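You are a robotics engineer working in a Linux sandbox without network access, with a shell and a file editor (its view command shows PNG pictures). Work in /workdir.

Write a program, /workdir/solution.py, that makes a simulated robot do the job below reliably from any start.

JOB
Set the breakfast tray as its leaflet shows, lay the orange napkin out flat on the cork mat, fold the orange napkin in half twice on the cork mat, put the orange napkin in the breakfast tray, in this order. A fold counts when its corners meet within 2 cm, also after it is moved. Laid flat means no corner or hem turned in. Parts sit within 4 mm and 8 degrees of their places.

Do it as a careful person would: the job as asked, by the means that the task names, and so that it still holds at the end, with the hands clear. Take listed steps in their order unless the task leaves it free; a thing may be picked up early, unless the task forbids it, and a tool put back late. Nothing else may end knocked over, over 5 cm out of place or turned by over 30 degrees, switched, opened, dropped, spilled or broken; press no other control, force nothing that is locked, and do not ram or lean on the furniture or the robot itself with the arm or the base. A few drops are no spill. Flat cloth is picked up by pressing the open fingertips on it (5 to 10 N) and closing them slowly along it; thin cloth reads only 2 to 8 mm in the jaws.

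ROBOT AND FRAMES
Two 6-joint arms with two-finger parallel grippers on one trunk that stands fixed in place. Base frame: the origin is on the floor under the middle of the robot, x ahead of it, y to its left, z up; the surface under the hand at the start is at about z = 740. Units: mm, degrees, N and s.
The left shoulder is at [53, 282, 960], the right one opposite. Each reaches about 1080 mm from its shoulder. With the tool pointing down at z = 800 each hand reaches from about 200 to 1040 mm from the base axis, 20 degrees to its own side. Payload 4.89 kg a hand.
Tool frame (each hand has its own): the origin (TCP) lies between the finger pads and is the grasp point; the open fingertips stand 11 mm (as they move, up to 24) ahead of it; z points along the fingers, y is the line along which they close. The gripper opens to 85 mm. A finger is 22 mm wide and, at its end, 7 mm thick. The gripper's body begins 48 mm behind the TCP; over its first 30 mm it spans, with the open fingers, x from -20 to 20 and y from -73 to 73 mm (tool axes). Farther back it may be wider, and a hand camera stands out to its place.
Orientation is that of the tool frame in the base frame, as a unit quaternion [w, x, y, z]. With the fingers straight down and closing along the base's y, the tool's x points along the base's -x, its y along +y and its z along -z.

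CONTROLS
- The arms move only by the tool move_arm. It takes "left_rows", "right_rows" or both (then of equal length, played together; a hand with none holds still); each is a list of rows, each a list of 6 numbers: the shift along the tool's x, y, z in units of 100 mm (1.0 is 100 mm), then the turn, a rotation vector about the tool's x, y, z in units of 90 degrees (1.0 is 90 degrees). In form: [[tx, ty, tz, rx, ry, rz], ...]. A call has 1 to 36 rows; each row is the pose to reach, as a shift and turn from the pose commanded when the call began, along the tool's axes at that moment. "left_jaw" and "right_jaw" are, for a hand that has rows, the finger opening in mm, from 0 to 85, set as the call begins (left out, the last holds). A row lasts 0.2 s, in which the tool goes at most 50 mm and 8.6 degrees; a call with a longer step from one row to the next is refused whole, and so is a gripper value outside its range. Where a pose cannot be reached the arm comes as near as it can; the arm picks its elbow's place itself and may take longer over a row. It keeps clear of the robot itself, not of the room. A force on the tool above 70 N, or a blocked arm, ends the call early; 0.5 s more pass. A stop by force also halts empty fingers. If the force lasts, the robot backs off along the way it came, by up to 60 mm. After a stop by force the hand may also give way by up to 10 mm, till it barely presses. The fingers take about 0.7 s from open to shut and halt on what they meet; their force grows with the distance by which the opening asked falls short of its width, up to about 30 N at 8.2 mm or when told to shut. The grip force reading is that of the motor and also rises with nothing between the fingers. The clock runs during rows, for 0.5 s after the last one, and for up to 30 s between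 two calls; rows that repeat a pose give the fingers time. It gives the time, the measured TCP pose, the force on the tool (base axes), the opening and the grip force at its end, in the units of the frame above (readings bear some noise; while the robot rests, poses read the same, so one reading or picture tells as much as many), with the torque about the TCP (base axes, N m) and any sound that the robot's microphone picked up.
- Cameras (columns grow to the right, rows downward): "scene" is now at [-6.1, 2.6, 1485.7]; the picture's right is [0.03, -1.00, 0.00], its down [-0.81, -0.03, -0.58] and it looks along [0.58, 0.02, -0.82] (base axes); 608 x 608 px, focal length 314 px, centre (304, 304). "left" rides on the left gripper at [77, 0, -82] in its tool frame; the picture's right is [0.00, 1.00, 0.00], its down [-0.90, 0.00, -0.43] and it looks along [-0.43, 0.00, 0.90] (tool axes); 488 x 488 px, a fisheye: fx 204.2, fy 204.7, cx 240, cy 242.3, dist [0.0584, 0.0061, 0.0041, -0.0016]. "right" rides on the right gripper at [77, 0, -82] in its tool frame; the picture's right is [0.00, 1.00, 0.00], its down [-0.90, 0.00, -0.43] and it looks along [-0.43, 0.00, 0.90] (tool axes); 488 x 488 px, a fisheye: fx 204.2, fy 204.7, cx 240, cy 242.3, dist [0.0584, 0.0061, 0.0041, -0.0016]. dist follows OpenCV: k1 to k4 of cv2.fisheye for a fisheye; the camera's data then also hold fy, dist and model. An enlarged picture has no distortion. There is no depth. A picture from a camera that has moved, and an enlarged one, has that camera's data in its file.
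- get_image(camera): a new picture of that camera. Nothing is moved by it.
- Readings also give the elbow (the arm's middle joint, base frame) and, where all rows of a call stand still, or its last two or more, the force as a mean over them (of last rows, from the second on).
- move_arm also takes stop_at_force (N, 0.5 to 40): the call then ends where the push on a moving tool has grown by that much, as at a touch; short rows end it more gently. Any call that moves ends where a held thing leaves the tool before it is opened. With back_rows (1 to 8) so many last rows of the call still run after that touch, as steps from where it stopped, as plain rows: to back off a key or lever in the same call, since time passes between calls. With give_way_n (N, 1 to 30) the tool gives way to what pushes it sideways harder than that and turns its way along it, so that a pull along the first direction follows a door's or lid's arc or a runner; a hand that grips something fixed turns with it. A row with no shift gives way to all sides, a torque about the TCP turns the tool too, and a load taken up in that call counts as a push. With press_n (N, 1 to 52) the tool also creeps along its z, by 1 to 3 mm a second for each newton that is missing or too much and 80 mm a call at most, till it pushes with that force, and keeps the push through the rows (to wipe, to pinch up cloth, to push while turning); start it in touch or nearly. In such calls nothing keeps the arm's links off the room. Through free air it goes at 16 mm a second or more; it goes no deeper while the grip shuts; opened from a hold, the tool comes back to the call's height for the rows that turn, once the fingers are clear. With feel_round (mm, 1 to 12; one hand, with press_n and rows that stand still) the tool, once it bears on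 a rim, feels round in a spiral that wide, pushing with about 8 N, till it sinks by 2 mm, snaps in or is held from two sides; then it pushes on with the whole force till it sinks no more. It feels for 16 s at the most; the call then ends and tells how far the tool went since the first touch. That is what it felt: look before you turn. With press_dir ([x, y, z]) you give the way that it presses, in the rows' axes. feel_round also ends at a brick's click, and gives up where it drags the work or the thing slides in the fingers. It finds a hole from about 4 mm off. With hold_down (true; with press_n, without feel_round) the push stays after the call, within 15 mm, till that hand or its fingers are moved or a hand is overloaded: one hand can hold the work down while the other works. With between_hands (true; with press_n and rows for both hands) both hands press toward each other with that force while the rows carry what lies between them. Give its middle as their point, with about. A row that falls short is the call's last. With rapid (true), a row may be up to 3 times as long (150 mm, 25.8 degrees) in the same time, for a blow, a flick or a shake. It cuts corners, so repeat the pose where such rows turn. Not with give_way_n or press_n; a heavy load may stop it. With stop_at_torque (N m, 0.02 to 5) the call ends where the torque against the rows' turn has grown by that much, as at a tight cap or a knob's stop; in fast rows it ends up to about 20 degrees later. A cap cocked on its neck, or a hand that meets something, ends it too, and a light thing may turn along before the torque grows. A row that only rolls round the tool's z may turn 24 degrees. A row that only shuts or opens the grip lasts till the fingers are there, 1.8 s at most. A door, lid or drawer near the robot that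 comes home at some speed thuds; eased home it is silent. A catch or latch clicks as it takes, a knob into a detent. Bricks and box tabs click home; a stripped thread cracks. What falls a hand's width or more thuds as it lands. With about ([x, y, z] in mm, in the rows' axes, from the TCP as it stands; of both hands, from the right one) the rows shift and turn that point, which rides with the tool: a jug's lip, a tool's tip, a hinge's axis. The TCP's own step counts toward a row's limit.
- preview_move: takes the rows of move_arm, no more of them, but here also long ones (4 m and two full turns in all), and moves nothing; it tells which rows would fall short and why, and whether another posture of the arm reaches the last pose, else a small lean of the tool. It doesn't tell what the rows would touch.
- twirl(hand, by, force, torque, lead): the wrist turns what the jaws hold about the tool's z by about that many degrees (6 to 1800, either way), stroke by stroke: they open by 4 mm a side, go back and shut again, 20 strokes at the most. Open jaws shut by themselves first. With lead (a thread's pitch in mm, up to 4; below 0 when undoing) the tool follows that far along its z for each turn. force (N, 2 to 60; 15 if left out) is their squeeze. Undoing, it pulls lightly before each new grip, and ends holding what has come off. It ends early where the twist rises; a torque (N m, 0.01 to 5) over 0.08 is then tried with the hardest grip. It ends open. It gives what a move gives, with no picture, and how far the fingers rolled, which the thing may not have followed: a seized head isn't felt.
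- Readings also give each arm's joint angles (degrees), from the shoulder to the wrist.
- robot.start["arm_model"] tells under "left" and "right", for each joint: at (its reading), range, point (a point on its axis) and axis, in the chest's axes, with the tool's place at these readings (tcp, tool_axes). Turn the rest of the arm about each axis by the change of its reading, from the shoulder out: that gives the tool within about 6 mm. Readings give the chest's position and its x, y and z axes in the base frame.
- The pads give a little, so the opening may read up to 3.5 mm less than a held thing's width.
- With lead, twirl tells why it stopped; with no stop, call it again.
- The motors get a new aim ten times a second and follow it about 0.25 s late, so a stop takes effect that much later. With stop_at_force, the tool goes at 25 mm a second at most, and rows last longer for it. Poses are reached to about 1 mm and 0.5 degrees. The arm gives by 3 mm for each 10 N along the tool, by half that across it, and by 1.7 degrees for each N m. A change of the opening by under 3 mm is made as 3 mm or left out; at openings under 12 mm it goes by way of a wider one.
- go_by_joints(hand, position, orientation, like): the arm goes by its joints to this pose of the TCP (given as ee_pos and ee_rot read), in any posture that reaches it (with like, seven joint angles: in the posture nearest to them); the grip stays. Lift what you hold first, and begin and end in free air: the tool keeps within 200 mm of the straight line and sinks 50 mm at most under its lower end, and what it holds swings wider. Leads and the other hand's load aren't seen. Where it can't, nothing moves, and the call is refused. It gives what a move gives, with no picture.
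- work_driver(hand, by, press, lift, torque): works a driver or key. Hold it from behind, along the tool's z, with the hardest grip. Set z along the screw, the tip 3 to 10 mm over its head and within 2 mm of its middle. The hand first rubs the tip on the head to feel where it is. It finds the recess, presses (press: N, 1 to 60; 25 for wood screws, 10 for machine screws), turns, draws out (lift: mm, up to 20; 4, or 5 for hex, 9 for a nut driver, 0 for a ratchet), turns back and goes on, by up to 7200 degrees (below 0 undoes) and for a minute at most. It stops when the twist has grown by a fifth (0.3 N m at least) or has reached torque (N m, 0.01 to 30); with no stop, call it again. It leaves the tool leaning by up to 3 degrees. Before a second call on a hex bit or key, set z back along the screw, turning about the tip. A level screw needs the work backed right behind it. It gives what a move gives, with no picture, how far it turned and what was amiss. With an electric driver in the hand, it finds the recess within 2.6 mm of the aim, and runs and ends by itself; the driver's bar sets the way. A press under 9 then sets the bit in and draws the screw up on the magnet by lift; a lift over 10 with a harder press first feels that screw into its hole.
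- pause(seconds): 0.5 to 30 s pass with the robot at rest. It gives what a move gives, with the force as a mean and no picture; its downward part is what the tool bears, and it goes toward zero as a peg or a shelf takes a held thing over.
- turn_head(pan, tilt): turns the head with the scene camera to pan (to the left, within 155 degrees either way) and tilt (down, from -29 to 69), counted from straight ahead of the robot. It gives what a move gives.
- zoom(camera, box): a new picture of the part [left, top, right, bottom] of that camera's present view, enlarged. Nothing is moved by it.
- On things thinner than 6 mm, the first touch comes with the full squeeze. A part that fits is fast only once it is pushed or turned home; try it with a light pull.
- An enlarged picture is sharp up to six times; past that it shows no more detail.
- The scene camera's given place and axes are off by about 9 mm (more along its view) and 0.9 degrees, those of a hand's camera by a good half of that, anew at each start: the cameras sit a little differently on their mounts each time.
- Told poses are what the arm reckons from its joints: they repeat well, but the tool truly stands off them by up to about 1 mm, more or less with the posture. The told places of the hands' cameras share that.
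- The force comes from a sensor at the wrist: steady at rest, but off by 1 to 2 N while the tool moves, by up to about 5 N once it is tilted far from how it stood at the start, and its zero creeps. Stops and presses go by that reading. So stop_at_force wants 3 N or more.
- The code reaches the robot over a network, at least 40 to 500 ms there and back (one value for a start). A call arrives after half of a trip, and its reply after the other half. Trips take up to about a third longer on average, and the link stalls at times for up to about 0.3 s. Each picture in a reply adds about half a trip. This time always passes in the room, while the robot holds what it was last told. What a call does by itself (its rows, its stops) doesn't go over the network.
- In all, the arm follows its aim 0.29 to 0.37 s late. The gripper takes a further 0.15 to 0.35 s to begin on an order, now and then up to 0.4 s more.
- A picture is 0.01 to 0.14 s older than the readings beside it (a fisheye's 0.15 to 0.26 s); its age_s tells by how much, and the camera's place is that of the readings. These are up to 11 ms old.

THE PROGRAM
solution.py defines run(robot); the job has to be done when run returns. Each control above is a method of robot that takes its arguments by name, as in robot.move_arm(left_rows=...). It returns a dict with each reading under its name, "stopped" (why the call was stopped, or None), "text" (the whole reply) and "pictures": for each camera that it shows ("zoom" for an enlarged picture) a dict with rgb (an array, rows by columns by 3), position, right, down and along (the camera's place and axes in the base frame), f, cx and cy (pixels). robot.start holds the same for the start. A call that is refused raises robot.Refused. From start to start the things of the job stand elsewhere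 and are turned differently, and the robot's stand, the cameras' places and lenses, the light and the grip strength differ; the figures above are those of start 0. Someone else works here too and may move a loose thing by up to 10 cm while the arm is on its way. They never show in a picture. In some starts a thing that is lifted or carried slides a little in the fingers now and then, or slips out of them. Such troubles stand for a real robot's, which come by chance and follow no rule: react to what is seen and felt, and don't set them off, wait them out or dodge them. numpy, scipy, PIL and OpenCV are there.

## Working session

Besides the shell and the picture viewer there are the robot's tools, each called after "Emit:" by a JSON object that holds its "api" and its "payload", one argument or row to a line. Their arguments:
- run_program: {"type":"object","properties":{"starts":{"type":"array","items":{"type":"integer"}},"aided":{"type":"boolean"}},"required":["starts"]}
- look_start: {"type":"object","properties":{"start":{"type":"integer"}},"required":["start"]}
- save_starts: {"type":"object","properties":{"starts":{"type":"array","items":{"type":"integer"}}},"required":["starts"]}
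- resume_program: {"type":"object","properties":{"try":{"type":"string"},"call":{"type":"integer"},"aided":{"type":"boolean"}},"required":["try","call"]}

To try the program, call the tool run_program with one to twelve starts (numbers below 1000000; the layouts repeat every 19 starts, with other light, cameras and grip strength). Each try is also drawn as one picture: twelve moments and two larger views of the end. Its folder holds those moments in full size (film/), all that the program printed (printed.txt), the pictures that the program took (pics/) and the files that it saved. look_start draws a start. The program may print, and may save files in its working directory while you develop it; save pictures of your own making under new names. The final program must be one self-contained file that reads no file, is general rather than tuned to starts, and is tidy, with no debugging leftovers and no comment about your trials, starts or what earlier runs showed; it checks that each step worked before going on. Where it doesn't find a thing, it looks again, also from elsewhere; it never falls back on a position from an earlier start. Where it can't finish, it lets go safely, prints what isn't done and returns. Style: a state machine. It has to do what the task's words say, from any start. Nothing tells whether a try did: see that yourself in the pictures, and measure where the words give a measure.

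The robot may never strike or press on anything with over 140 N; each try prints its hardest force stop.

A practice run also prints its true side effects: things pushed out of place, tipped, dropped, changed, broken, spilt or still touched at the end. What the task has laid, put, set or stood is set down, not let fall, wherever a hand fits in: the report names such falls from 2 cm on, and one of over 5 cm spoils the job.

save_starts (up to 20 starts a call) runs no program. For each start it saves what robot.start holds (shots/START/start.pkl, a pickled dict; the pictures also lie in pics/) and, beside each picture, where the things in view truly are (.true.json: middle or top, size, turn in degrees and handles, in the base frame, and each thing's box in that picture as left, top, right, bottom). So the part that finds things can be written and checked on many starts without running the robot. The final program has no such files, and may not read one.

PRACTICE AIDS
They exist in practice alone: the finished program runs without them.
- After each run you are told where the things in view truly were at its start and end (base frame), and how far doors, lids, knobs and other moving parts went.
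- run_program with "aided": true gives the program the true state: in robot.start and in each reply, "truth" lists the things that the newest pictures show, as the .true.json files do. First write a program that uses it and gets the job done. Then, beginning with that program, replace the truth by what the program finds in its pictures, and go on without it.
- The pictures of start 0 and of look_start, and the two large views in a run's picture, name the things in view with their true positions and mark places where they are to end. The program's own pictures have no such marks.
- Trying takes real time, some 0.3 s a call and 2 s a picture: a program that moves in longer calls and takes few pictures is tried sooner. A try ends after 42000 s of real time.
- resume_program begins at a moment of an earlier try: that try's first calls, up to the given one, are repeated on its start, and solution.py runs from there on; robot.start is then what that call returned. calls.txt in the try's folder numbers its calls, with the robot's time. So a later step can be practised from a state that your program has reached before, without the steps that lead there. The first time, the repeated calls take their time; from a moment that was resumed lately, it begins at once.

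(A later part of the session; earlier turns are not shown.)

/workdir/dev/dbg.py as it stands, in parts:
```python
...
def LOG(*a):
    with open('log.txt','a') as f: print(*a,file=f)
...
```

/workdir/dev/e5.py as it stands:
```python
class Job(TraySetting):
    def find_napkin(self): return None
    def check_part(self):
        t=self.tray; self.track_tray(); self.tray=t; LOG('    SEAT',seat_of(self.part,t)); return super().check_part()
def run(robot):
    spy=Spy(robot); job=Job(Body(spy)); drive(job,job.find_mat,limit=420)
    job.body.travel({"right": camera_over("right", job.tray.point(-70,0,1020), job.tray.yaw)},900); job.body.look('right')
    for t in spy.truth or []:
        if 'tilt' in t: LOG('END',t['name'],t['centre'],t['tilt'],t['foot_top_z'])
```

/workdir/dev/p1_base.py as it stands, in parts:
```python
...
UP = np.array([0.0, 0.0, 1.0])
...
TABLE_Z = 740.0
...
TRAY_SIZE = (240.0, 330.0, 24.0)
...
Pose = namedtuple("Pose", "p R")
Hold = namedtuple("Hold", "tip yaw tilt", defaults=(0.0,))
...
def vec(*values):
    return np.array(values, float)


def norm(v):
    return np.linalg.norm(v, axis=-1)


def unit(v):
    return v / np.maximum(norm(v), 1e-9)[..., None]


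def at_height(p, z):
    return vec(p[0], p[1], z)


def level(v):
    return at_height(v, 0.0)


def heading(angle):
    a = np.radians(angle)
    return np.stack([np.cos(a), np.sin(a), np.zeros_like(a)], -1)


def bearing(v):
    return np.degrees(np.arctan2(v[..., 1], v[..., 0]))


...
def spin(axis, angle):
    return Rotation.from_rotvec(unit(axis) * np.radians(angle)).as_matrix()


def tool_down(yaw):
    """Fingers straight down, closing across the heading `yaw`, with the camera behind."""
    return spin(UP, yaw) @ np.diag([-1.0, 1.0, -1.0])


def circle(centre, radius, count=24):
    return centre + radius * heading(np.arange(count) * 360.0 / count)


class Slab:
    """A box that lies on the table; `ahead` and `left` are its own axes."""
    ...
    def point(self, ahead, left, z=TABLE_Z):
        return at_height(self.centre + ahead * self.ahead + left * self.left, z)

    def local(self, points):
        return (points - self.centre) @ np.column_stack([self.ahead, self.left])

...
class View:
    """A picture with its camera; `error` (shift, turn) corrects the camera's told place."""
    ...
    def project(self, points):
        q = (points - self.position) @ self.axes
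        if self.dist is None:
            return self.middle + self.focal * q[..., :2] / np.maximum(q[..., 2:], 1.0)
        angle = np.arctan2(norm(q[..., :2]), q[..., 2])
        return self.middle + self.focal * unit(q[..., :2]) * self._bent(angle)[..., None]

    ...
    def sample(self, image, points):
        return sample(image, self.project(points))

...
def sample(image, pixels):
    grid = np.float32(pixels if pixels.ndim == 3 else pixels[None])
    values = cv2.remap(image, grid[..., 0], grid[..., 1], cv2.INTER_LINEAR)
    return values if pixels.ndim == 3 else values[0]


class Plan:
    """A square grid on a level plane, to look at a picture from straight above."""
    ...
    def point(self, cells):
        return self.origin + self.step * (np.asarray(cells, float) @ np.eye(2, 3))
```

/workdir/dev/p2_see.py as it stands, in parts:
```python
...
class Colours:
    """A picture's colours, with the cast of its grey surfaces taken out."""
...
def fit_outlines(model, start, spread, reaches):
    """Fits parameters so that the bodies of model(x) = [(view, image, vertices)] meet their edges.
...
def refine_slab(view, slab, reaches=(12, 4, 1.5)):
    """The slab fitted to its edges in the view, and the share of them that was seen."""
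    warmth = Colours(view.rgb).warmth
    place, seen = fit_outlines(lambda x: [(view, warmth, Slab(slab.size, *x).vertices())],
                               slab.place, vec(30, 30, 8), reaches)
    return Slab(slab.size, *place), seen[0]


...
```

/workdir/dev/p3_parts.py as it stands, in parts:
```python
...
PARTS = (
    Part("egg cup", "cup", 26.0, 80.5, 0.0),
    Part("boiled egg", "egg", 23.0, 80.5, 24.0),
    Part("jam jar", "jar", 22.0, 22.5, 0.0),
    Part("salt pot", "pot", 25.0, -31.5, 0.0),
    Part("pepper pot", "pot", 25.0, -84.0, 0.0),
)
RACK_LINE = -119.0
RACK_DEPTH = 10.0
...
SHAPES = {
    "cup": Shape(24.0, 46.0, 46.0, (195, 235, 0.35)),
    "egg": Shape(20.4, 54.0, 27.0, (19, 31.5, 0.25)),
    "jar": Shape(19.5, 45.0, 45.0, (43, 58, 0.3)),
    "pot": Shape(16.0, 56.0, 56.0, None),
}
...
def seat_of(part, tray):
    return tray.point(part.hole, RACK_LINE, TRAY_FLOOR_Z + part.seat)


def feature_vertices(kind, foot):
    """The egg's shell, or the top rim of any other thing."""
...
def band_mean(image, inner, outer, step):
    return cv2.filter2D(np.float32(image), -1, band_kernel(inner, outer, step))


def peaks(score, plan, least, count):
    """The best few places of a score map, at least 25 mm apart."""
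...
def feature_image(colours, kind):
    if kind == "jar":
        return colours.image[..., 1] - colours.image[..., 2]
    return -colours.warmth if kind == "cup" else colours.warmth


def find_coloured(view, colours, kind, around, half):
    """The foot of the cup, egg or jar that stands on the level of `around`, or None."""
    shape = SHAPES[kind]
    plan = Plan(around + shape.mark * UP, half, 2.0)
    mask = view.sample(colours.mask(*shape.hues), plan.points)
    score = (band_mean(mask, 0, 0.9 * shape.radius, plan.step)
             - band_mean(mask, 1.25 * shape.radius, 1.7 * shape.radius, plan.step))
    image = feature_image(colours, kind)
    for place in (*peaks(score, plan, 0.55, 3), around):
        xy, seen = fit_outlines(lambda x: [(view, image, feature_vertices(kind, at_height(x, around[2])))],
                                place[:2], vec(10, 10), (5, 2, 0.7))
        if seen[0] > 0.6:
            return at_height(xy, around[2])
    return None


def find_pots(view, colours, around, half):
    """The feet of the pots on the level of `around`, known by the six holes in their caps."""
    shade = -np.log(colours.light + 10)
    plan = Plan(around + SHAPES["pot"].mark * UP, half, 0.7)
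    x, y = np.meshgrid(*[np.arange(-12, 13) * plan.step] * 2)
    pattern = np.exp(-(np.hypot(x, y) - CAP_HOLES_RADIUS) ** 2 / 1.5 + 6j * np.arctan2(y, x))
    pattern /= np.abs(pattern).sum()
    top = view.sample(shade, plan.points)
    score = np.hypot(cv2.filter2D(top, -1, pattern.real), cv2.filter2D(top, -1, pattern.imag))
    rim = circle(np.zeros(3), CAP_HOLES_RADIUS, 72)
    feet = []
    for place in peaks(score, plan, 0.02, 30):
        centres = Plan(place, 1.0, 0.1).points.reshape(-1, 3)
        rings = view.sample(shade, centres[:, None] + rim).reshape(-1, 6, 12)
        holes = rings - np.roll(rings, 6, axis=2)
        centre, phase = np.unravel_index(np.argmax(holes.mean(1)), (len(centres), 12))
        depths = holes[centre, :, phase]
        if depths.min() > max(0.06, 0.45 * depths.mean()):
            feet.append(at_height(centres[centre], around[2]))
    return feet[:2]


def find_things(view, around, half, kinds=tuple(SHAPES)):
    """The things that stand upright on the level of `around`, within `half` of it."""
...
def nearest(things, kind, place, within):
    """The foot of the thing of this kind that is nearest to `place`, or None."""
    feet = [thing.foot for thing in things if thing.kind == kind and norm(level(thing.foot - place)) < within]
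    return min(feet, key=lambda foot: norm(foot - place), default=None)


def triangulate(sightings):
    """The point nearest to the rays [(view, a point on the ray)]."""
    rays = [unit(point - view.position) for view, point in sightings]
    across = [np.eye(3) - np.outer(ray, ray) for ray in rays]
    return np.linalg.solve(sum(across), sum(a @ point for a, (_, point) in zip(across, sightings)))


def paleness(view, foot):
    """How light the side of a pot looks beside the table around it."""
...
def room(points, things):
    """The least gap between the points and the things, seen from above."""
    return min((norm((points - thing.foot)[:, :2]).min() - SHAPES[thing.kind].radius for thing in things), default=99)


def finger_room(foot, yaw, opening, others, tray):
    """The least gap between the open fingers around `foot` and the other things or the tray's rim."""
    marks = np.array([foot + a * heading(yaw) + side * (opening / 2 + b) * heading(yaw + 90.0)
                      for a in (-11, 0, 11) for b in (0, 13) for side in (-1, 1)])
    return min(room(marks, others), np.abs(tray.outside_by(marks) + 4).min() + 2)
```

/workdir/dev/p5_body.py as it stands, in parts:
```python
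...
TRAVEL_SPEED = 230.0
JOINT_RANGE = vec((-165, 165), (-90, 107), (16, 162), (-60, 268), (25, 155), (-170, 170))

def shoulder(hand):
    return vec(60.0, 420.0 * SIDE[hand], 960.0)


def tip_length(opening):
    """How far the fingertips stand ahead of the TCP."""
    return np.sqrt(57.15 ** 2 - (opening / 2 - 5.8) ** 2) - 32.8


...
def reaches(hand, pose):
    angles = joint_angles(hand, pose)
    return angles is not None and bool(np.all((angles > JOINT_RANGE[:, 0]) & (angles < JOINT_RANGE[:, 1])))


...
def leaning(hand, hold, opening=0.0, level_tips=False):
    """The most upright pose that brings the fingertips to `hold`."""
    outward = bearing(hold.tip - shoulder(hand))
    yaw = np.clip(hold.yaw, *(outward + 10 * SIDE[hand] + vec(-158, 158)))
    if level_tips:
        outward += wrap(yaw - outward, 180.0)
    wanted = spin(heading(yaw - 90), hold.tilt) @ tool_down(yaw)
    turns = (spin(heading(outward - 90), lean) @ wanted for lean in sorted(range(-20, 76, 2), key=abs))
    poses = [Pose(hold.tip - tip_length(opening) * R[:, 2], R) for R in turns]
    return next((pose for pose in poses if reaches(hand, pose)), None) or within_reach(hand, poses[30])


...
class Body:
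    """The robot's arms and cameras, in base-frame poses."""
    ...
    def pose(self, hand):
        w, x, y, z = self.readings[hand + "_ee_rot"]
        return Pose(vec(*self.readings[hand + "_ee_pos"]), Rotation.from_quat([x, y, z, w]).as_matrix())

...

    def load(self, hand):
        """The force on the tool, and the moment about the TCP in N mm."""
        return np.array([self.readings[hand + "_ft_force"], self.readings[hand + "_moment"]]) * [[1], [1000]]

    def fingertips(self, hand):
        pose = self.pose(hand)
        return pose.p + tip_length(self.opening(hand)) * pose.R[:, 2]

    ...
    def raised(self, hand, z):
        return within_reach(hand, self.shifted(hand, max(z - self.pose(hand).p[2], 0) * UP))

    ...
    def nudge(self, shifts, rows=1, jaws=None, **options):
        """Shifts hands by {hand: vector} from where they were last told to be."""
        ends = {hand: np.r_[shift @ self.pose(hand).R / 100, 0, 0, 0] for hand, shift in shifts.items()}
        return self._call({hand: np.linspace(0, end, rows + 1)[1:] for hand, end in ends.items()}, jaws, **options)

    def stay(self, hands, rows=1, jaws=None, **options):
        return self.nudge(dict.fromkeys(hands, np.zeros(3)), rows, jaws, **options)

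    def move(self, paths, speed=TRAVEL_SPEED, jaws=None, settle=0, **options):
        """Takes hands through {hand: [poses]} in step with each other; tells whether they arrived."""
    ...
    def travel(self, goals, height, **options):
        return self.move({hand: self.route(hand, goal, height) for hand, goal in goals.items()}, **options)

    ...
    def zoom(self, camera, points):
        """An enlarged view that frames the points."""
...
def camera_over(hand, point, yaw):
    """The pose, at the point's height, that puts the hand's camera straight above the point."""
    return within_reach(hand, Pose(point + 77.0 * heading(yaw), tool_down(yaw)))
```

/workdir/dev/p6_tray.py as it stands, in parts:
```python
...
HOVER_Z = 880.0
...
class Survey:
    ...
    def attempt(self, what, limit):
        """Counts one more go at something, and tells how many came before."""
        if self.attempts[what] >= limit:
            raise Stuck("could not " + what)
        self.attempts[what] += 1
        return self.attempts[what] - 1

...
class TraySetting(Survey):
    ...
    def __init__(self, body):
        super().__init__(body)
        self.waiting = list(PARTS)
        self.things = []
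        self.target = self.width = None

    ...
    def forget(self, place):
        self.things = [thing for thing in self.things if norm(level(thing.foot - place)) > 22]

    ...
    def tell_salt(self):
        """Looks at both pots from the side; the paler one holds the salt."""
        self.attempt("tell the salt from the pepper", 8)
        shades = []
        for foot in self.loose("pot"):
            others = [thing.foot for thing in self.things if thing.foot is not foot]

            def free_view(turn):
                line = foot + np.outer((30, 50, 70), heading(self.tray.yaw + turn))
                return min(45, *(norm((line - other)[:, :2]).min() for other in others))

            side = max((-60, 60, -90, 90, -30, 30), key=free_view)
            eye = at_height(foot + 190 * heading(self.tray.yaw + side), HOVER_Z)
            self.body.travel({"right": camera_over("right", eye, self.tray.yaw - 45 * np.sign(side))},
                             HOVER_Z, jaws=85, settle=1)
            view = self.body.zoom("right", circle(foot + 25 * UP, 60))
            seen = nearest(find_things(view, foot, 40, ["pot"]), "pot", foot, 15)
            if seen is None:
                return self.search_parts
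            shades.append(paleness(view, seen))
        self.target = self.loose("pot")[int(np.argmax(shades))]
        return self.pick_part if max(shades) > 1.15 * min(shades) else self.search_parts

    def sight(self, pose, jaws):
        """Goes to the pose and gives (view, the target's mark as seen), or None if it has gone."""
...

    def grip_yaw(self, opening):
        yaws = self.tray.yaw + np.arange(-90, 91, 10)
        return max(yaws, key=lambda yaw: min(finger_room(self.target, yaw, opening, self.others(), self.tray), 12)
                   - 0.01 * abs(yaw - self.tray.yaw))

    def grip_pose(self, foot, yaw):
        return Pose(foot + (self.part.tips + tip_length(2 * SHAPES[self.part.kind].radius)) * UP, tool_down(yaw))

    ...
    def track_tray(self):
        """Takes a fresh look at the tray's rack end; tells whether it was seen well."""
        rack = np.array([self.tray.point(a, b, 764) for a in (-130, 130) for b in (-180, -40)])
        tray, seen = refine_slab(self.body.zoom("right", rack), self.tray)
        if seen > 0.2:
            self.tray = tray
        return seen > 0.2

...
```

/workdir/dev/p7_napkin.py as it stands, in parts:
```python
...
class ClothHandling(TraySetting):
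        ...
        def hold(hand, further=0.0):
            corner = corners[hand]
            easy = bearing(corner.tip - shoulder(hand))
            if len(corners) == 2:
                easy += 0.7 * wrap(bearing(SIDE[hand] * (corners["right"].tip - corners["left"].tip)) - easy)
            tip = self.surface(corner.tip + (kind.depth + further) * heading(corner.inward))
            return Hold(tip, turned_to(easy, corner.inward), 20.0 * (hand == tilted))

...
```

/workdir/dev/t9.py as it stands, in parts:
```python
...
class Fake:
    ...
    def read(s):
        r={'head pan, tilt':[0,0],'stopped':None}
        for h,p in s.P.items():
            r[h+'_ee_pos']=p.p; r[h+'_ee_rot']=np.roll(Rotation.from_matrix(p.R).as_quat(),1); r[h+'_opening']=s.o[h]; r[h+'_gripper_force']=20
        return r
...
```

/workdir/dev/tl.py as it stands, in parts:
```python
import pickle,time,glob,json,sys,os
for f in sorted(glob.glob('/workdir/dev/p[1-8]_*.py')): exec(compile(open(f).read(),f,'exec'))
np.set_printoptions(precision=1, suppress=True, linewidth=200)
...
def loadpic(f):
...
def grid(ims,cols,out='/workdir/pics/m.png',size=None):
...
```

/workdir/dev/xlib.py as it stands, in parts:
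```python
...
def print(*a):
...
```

```bash
cd /workdir && grep -h -A2 "preview_move" runs/*/log.txt | cut -c1-200 | sort | uniq -c | sort -rn | head -6; cat >> dev/tl.py <<'P'
def pics_after(d,state):
    fs=sorted(glob.glob(d+'/pics/*.png')); fs=[f for f in fs if not os.path.basename(f).startswith('000')]
    L=open(d+'/log.txt').read().split('\n'); import re
    return [(fs[int(re.search(r'PIC(\d+)',L[i+1]).group(1))-1],L[i-1]) for i in range(len(L)-1) if L[i]=='STATE '+state and 'PIC' in L[i+1]]
P
cat > dev/t10.py <<'P'
exec(open('/workdir/dev/tl.py').read())
def find_hole(view, seat, radius):
    light = np.log(Colours(view.rgb).light + 10)
    centres = Plan(at_height(seat, 756), 10, 0.2).points.reshape(-1, 1, 3)
    arc = heading(bearing(view.position - seat) + np.arange(-64, 65, 4))
    inside,outside=(view.sample(light, centres + (radius + s) * arc) for s in (-.5,.5))
    score = np.clip(inside-outside,-.4,.4).mean(1)
    return centres[np.argmax(score),0],score.max()
ims=[]
for s in (1,2,5,7,9,12,14):
    d='/workdir/runs/036_start%d'%s; e,m,t=pickle.load(open(d+'/cal.pkl','rb')); tray=Slab(TRAY_SIZE,*t); print(s,end=': ')
    for f,l in pics_after(d,'seat_part')[:5]:
        v=View(loadpic(f),e['right']); a=tray.local(v.position)[0]+77
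        if v.position[2]>920: continue
        k=int(np.argmin([abs(a-h) for h in (80.5,22.5,-31.5,-84)])); r=(22.25,20.25,17.25,17.25)[k]
        c,sc=find_hole(v,tray.point((80.5,22.5,-31.5,-84)[k],-119),r); t2,seen=refine_slab(v,tray)
        print(tray.local(c),t2.local(c) if seen>.2 else '','%.2f'%sc,end=' | ')
        if s in (5,9):
            im=cv2.resize(v.rgb,None,fx=2,fy=2)
            for p in v.project(circle(c,r,24)): cv2.circle(im,np.int32(2*p+.5),1,(0,255,0),-1)
            x,y=np.int32(2*v.project(c)); ims.append(cv2.getRectSubPix(im,(240,240),(int(x),int(y))))
    print()
grid(ims,4)
P
python3 dev/t10.py
```

```text
1: [  86.5 -114. ] [  87.6 -114. ] 0.09 | 
2: [  88.9 -120.6] [  89.1 -121.1] 0.12 | [  28.3 -113. ] [  27.4 -113.8] 0.16 | [ -26.3 -112.4] [ -26.8 -113.5] 0.19 | [ -79.6 -112.8] [ -79.8 -113.5] 0.20 | 
5: [  88.9 -119.2] [  89.1 -120.5] 0.12 | [  27.9 -111.8] [  27.  -113.3] 0.19 | [ -26.7 -111.8] [ -26.7 -113.6] 0.21 | [ -80.  -112.4] [ -79.3 -113.8] 0.20 | 
7: [  85.7 -114.4] [  85.6 -114.9] 0.13 | [  26.7 -113. ] [  27.1 -113.7] 0.16 | [ -28.3 -112.4] [ -26.9 -113.5] 0.18 | [ -82.  -112.4] [ -81.2 -113.7] 0.20 | 
9: [  90.1 -118.4] [  90.9 -119.3] 0.11 | [  27.7 -113.2] [  27.4 -114.2] 0.19 | [ -28.3 -112.4] [ -27.  -113.6] 0.21 | [ -81.4 -112.6]  0.23 | 
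12: [  85.5 -112.8] [  85.8 -113.5] 0.17 | [  26.7 -112.8] [  27.3 -113.6] 0.21 | [ -28.1 -112.4] [ -26.7 -113.6] 0.22 | [ -81.8 -112.4]  0.23 | 
14: [  89.3 -121. ] [  90.3 -120.7] 0.11 | [  27.  -113.6] [  27.3 -113.8] 0.19 | 
```

View /workdir/pics/m.png

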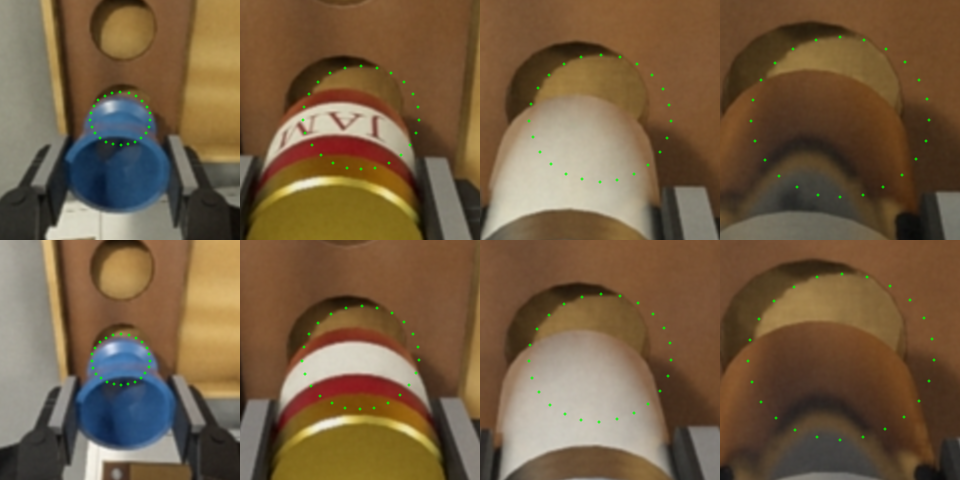

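```bash
cd /workdir && cat > dev/e8.py <<'P'
def run(robot):
    b=Body(robot); seen=set()
    def ok(h,pose):
        now=b.pose(h); row=np.r_[(pose.p-now.p)@now.R/100,Rotation.from_matrix(now.R.T@pose.R).as_rotvec()*2/np.pi]
        r=robot.preview_move(**{h+'_rows':[row.tolist()]}); t=r['text']
        k=t[:25]
        if k not in seen: seen.add(k); LOG(list(r),t[:400])
        return 'short' not in t.replace('none falls short','')
    for h,ang in (('right',22),('right',-50),('right',55),('left',-40),('left',0),('left',-70)):
        for dy,tilt in ((0,0),(45,0),(90,0),(-45,0),(-90,0),(0,-15)):
            lo,hi=170,330
            for _ in range(5):
                r=(lo+hi)/2; R=spin(heading(ang-90),tilt)@tool_down(ang+dy)
                if ok(h,Pose(at_height(shoulder(h)+r*heading(ang),775),R)): hi=r
                else: lo=r
            LOG(h,ang,dy,tilt,hi)
P
./mk p1_base.py p2_see.py p3_parts.py p4_cloth.py p5_body.py p6_tray.py p7_napkin.py dbg.py e8.py
```

```text
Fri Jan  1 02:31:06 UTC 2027
```

Emit:
{"api": "run_program", "payload": {
  "starts": [10],
  "aided": true
}}

```text
start 10: the program ran to its end; ended at 12 s after 180 calls; force stops 0; side effects: none; picture: runs/037_start10/film.png
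truly, at the start (base frame, mm): egg cup middle [304.0, -320.0, 763.0], turned -86.0 degrees; boiled egg middle [357.0, -513.0, 767.0], turned -100.0 degrees; salt pot middle [276.0, -90.0, 768.0], turned -67.0 degrees; pepper pot middle [273.0, -212.0, 768.0], turned 132.0 degrees; little jam jar middle [332.0, -235.0, 762.0], turned -95.0 degrees; orange napkin middle [419.0, 458.0, 762.0], its own corners [[398.0, 476.0, 741.0], [432.0, 374.0, 743.0], [368.0, 499.0, 754.0], [419.0, 560.0, 741.0]], 17% lying open; cork mat top [463.0, 125.0, 743.0], turned -90.0 degrees; breakfast tray top [488.0, -220.0, 746.0], turned -90.0 degrees; breakfast tray middle [488.0, -260.0, 752.0], turned -90.0 degrees; breakfast tray leaflet middle [796.0, -89.0, 873.0], turned -82.0 degrees; egg ring middle [306.0, -402.0, 746.0], turned -90.0 degrees
truly, at the end (base frame, mm): egg cup middle [304.0, -320.0, 763.0], turned -86.0 degrees; boiled egg middle [357.0, -513.0, 767.0], turned -100.0 degrees; salt pot middle [276.0, -90.0, 768.0], turned -67.0 degrees; pepper pot middle [273.0, -212.0, 768.0], turned 132.0 degrees; little jam jar middle [332.0, -235.0, 762.0], turned -95.0 degrees; orange napkin middle [419.0, 458.0, 762.0], its own corners [[398.0, 476.0, 741.0], [432.0, 374.0, 743.0], [368.0, 499.0, 754.0], [419.0, 560.0, 741.0]], 17% lying open; cork mat top [463.0, 125.0, 743.0], turned -90.0 degrees; breakfast tray top [488.0, -220.0, 746.0], turned -90.0 degrees; breakfast tray middle [488.0, -260.0, 752.0], turned -90.0 degrees; breakfast tray leaflet middle [796.0, -89.0, 873.0], turned -82.0 degrees; egg ring middle [306.0, -402.0, 746.0], turned -90.0 degrees
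```

```bash
cd /workdir; grep -v -E "^(left|right) -?[0-9]" runs/037_start10/log.txt; grep -E "^(left|right) -?[0-9]" runs/037_start10/log.txt | paste - - - - - -
```

```text
['stopped', 'text', 'right hand would fall short', 'truth', 'pictures'] right hand would fall short: row 1 (row 1: the arm would meet the robot's body; short by 23.0 mm and 1.0 degrees; no clear posture reaches the last pose from here; it does with the tool turned by [-14.0, 6.0, 0.0] degrees about the base axes)
['stopped', 'text', 'every row is in reach', 'truth', 'pictures'] every row is in reach
['stopped', 'text', 'left hand would fall short', 'truth', 'pictures'] left hand would fall short: row 1 (row 1: the arm would meet the robot's body; short by 29.0 mm and 2.0 degrees; no clear posture reaches the last pose from here; it does with the tool turned by [-1.0, 15.0, 0.0] degrees about the base axes)
right 22 0 0 270.0	right 22 45 0 270.0	right 22 90 0 270.0	right 22 -45 0 270.0	right 22 -90 0 270.0	right 22 0 -15 205.0
right -50 0 0 275.0	right -50 45 0 275.0	right -50 90 0 275.0	right -50 -45 0 275.0	right -50 -90 0 275.0	right -50 0 -15 210.0
right 55 0 0 275.0	right 55 45 0 280.0	right 55 90 0 270.0	right 55 -45 0 275.0	right 55 -90 0 275.0	right 55 0 -15 270.0
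left -40 0 0 270.0	left -40 45 0 270.0	left -40 90 0 270.0	left -40 -45 0 270.0	left -40 -90 0 275.0	left -40 0 -15 205.0
left 0 0 0 275.0	left 0 45 0 275.0	left 0 90 0 270.0	left 0 -45 0 275.0	left 0 -90 0 270.0	left 0 0 -15 205.0
left -70 0 0 330	left -70 45 0 330	left -70 90 0 330	left -70 -45 0 330	left -70 -90 0 330	left -70 0 -15 330
```

```bash
cd /workdir && python3 - <<'P'
def rep(s,a,b):
    assert a in s,a
    return s.replace(a,b)
p='dev/p3_parts.py'; s=open(p).read()
s=s.replace('80.5','81.0').replace('22.5, 0.0','23.0, 0.0').replace('-31.5','-31.0').replace('-84.0','-83.5').replace('RACK_LINE = -119.0','RACK_LINE = -119.5')
a=s.index('def find_coloured'); b=s.index('def find_pots')
s=s[:a]+'''def fit_coloured(view, colours, kind, foot):
    """The exact foot of a cup, egg or jar that stands at about this place, or None."""
    image, nearer = feature_image(colours, kind), unit(view.position - foot - SHAPES[kind].mark * UP)
    x, seen = fit_outlines(lambda x: [(view, image, feature_vertices(kind, foot + level(x) + x[2] * nearer))],
                           np.zeros(3), vec(10, 10, 3), (5, 2, 0.7))
    return foot + level(x) if seen[0] > 0.6 and abs(x[2]) < 22 else None


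def find_coloured(view, colours, kind, around, half):
    """The foot of the cup, egg or jar that stands on the level of `around`, or None."""
    shape = SHAPES[kind]
    plan = Plan(around + shape.mark * UP, half, 2.0)
    mask = view.sample(colours.mask(*shape.hues), plan.points)
    score = (band_mean(mask, 0, 0.9 * shape.radius, plan.step)
             - band_mean(mask, 1.25 * shape.radius, 1.7 * shape.radius, plan.step))
    feet = (fit_coloured(view, colours, kind, at_height(place, around[2])) for place in peaks(score, plan, 0.55, 3))
    return next((foot for foot in feet if foot is not None), None)


'''+s[b:]
s=rep(s,'def triangulate(','''def stands_at(view, kind, place):
    colours = Colours(view.rgb)
    feet = find_pots(view, colours, place, 30) if kind == "pot" else [fit_coloured(view, colours, kind, place)]
    return any(foot is not None and norm(foot - place) < 3.5 for foot in feet)


def triangulate(''')
open(p,'w').write(s)

p='dev/p5_body.py'; s=open(p).read()
s=rep(s,'(16, 162)','(16, 152)')
s=rep(s,'range(-20, 76, 2)','range(-34, 76, 2)')
s=rep(s,'poses[30]','poses[37]')
a=s.index('    def load('); b=s.index('    def fingertips')
s=s[:a]+'''    def force(self, hand):
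        return vec(*self.readings[hand + "_ft_force"])

'''+s[b:]
open(p,'w').write(s)

p='dev/p6_tray.py'; s=open(p).read()
s=rep(s,"self.target = self.width = None","self.target = self.width = self.grip = None")
s=rep(s,'''            view = self.body.zoom("right", circle(foot + 25 * UP, 60))
            seen = nearest(find_things(view, foot, 40, ["pot"]), "pot", foot, 15)
            if seen is None:
                return self.search_parts
            shades.append(paleness(view, seen))
''','''            shades.append(paleness(self.body.zoom("right", circle(foot + 25 * UP, 60)), foot))
''')
s=rep(s,"max(shades) > 1.15 * min(shades)","max(shades) > 1.5 * min(shades)")
a=s.index("    def grip_yaw(self")
s=s[:a]+'''    def grip_pose(self, foot, yaw, tilt):
        turn = tool_down(yaw, tilt)
        pads = foot + (self.part.tips + 12) * UP
        return Pose(pads - (tip_length(2 * SHAPES[self.part.kind].radius) - 12) * turn[:, 2], turn)

    def held_at(self, foot):
        """The pose that has the held part's foot at this place, with the hand square to the tray."""
        return self.grip_pose(foot, self.tray.yaw, self.grip.tilt)

    def choose_grip(self, opening):
        def merit(grip):
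            return (min(finger_room(self.target, grip.yaw, opening, self.others(), self.tray), 12)
                    + 100 * all(reaches("right", self.grip_pose(self.target + z * UP, *grip[1:])) for z in (0, 72))
                    - 0.01 * abs(grip.yaw - self.tray.yaw) + 0.1 * grip.tilt)

        return max((Hold(self.target, self.tray.yaw + turn, tilt)
                    for turn in range(-90, 91, 10) for tilt in range(0, -29, -4)), key=merit)

    def lower(self, pose, speed):
        """Feels its way down to the pose; tells whether it got there."""
        return any(self.body.move({"right": [pose]}, speed, stop_at_force=5)
                   and self.body.pose("right").p[2] < pose.p[2] + 3 for _ in range(2))

    def pick_part(self):
        self.attempt("pick up the " + self.part.name, 8)
        body, shape = self.body, SHAPES[self.part.kind]
        opening = 2 * shape.radius + 14
        first = self.sight(camera_over("right", at_height(self.target, HOVER_Z), self.tray.yaw), 85)
        if first is None:
            return self.choose_part
        self.target = first[1] - shape.mark * UP
        _, yaw, tilt = self.choose_grip(opening)
        second = self.sight(self.grip_pose(self.target + 72 * UP, yaw, tilt), opening)
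        if second is None:
            return self.choose_part
        foot = triangulate([first, second]) - shape.mark * UP
        if not -4 < foot[2] - TABLE_Z < 32 or norm(level(foot - self.target)) > 6:
            return self.choose_part
        self.grip = Hold(foot, yaw, tilt)
        if body.move({"right": [self.grip_pose(foot + 36 * UP, yaw, tilt)]}) and self.lower(self.grip_pose(*self.grip), 20):
            body.stay(["right"], jaws=2 * shape.radius - (5 if self.part.kind == "egg" else 10))
            if abs(body.opening("right") - 2 * shape.radius) < 3.5:
                self.width = body.opening("right")
                self.forget(foot)
                return self.carry_part
        return self.start_over

    def holding(self):
        return self.width is not None and self.body.opening("right") > self.width - 2.5

    def let_go(self):
        self.body.stay(["right"], jaws=2 * SHAPES[self.part.kind].radius + 14)
        self.width = None
        self.body.move({"right": [self.body.raised("right", HOVER_Z)]}, speed=120, settle=1)

    def start_over(self):
        """Puts a part that is still in the hand back where it stood, and looks anew."""
        if self.holding():
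            above = self.grip_pose(self.grip.tip + 25 * UP, *self.grip[1:])
            self.body.travel({"right": above}, HOVER_Z)
            self.lower(self.grip_pose(*self.grip), 12)
        self.let_go()
        return self.search_parts

    def convey(self, start, end):
        """Carries the part low over the tray's rim and round the other things; tells whether it got there."""
        others, radius = self.others(), SHAPES[self.part.kind].radius

        def gap(via):
            way = np.r_[np.linspace(start, via, 40), np.linspace(via, end, 40)]
            return room(way, others) - radius

        vias = Plan((start + end) / 2, 180, 30).points.reshape(-1, 3)
        via = min(vias, key=lambda via: np.hypot(norm(via - start), norm(via - end)) - 30 * min(gap(via), 14))
        z = max(end[2], TABLE_Z + (40 if gap(via) > 7 else 95))
        way = [self.held_at(foot) for foot in (at_height(via, z), at_height(end, z), end)]
        return (self.body.move({"right": [self.body.raised("right", way[0].p[2])]}, 80) and self.holding()
                and self.body.move({"right": way}, 150, settle=2) and self.holding())

    def carry_part(self):
        """Stops beside the rack for a fresh look at the tray, then brings the part over its place."""
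        lookout = self.tray.point(70, -55, TABLE_Z + 40)
        if not self.convey(self.target, lookout):
            return self.start_over
        rack = np.array([self.tray.point(a, b, 764) for a in (-130, 130) for b in (-180, 20)])
        tray, seen = refine_slab(self.body.zoom("right", rack), self.tray)
        if seen < 0.2:
            self.start_over()
            return self.find_tray
        self.tray = tray
        return self.seat_part if self.convey(lookout, seat_of(self.part, tray) + 30 * UP) else self.start_over

    def enters_hole(self, seat):
        """Steps the part down into the hole's mouth; tells whether it went in without meeting the rim."""
        body = self.body
        body.move({"right": [self.held_at(seat + (RACK_DEPTH + 4) * UP)]}, speed=40, settle=4)
        free = body.force("right")[2]
        for _ in range(5):
            body.nudge({"right": -1.5 * UP})
            if body.force("right")[2] > free + 3.5:
                body.nudge({"right": 6 * UP})
                return False
        return True

    def seat_part(self):
        seat = seat_of(self.part, self.tray)
        for place in (seat, *circle(seat, 1.5, 6)[[0, 2, 4, 1, 3, 5]]):
            if self.part.kind == "egg" or self.enters_hole(place):
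                self.lower(self.held_at(place), 10)
                self.let_go()
                return self.check_part
        return self.start_over

    def check_part(self):
        seat = seat_of(self.part, self.tray)
        if not stands_at(self.body.zoom("right", circle(seat + 40 * UP, 45)), self.part.kind, seat):
            return self.search_parts
        self.waiting.pop(0)
        return self.choose_part

'''
open(p,'w').write(s)
p='dev/p1_base.py'; s=open(p).read()
s=rep(s,'''def tool_down(yaw):
    """Fingers straight down, closing across the heading `yaw`, with the camera behind."""
    return spin(UP, yaw) @ np.diag([-1.0, 1.0, -1.0])''','''def tool_down(yaw, tilt=0.0):
    """Fingers down, or tilted toward the heading `yaw`; they close across it, with the camera behind."""
    return Rotation.from_euler("ZY", (yaw, 180.0 - tilt), degrees=True).as_matrix()''')
open(p,'w').write(s)
p='dev/p5_body.py'; s=open(p).read()
s=rep(s,"wanted = spin(heading(yaw - 90), hold.tilt) @ tool_down(yaw)","wanted = tool_down(yaw, hold.tilt)")
open(p,'w').write(s)
s=open('dev/e5.py').read()
s=rep(s,"t=self.tray; self.track_tray(); self.tray=t; LOG('    SEAT',seat_of(self.part,t))","LOG('    SEAT',seat_of(self.part,self.tray))")
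open('dev/e5.py','w').write(s)
P
cat > dev/t10.py <<'P'
exec(open('/workdir/dev/tl.py').read())
print(np.abs(tool_down(33,12)-spin(heading(33-90),12)@spin(UP,33)@np.diag([-1.,1,-1])).max())
for s in (1,2,5,7,9,12,14):
    d='/workdir/runs/036_start%d'%s; e,m,t=pickle.load(open(d+'/cal.pkl','rb')); tray=Slab(TRAY_SIZE,*t); print(s,end=': ')
    for (f,l),part in zip(pics_after(d,'check_part'),PARTS):
        v=View(loadpic(f),e['right']); print(''.join(str(int(stands_at(v,q.kind,seat_of(q,tray)))) for q in PARTS),end=' ')
    for f,l in pics_after(d,'pick_part'):
        v=View(loadpic(f),e['right']); print([t.kind for t in find_things(v,at_height(v.position,740),110)],end='')
    print()
P
python3 dev/t10.py
```

```text
2.220446049250313e-16
1: 
2: 10000 01000 11100 00110 00111 
5: 10000 01000 10100 00110 00111 
7: 10000 01000 10100 00110 00111 
9: 10000 01000 11100 00110 
12: 10000 01000 10100 00110 
14: 10000 01000 11100 
```

```bash
cd /workdir && ./mk p1_base.py p2_see.py p3_parts.py p4_cloth.py p5_body.py p6_tray.py p7_napkin.py dbg.py e5.py
```

```text
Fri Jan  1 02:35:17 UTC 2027
```

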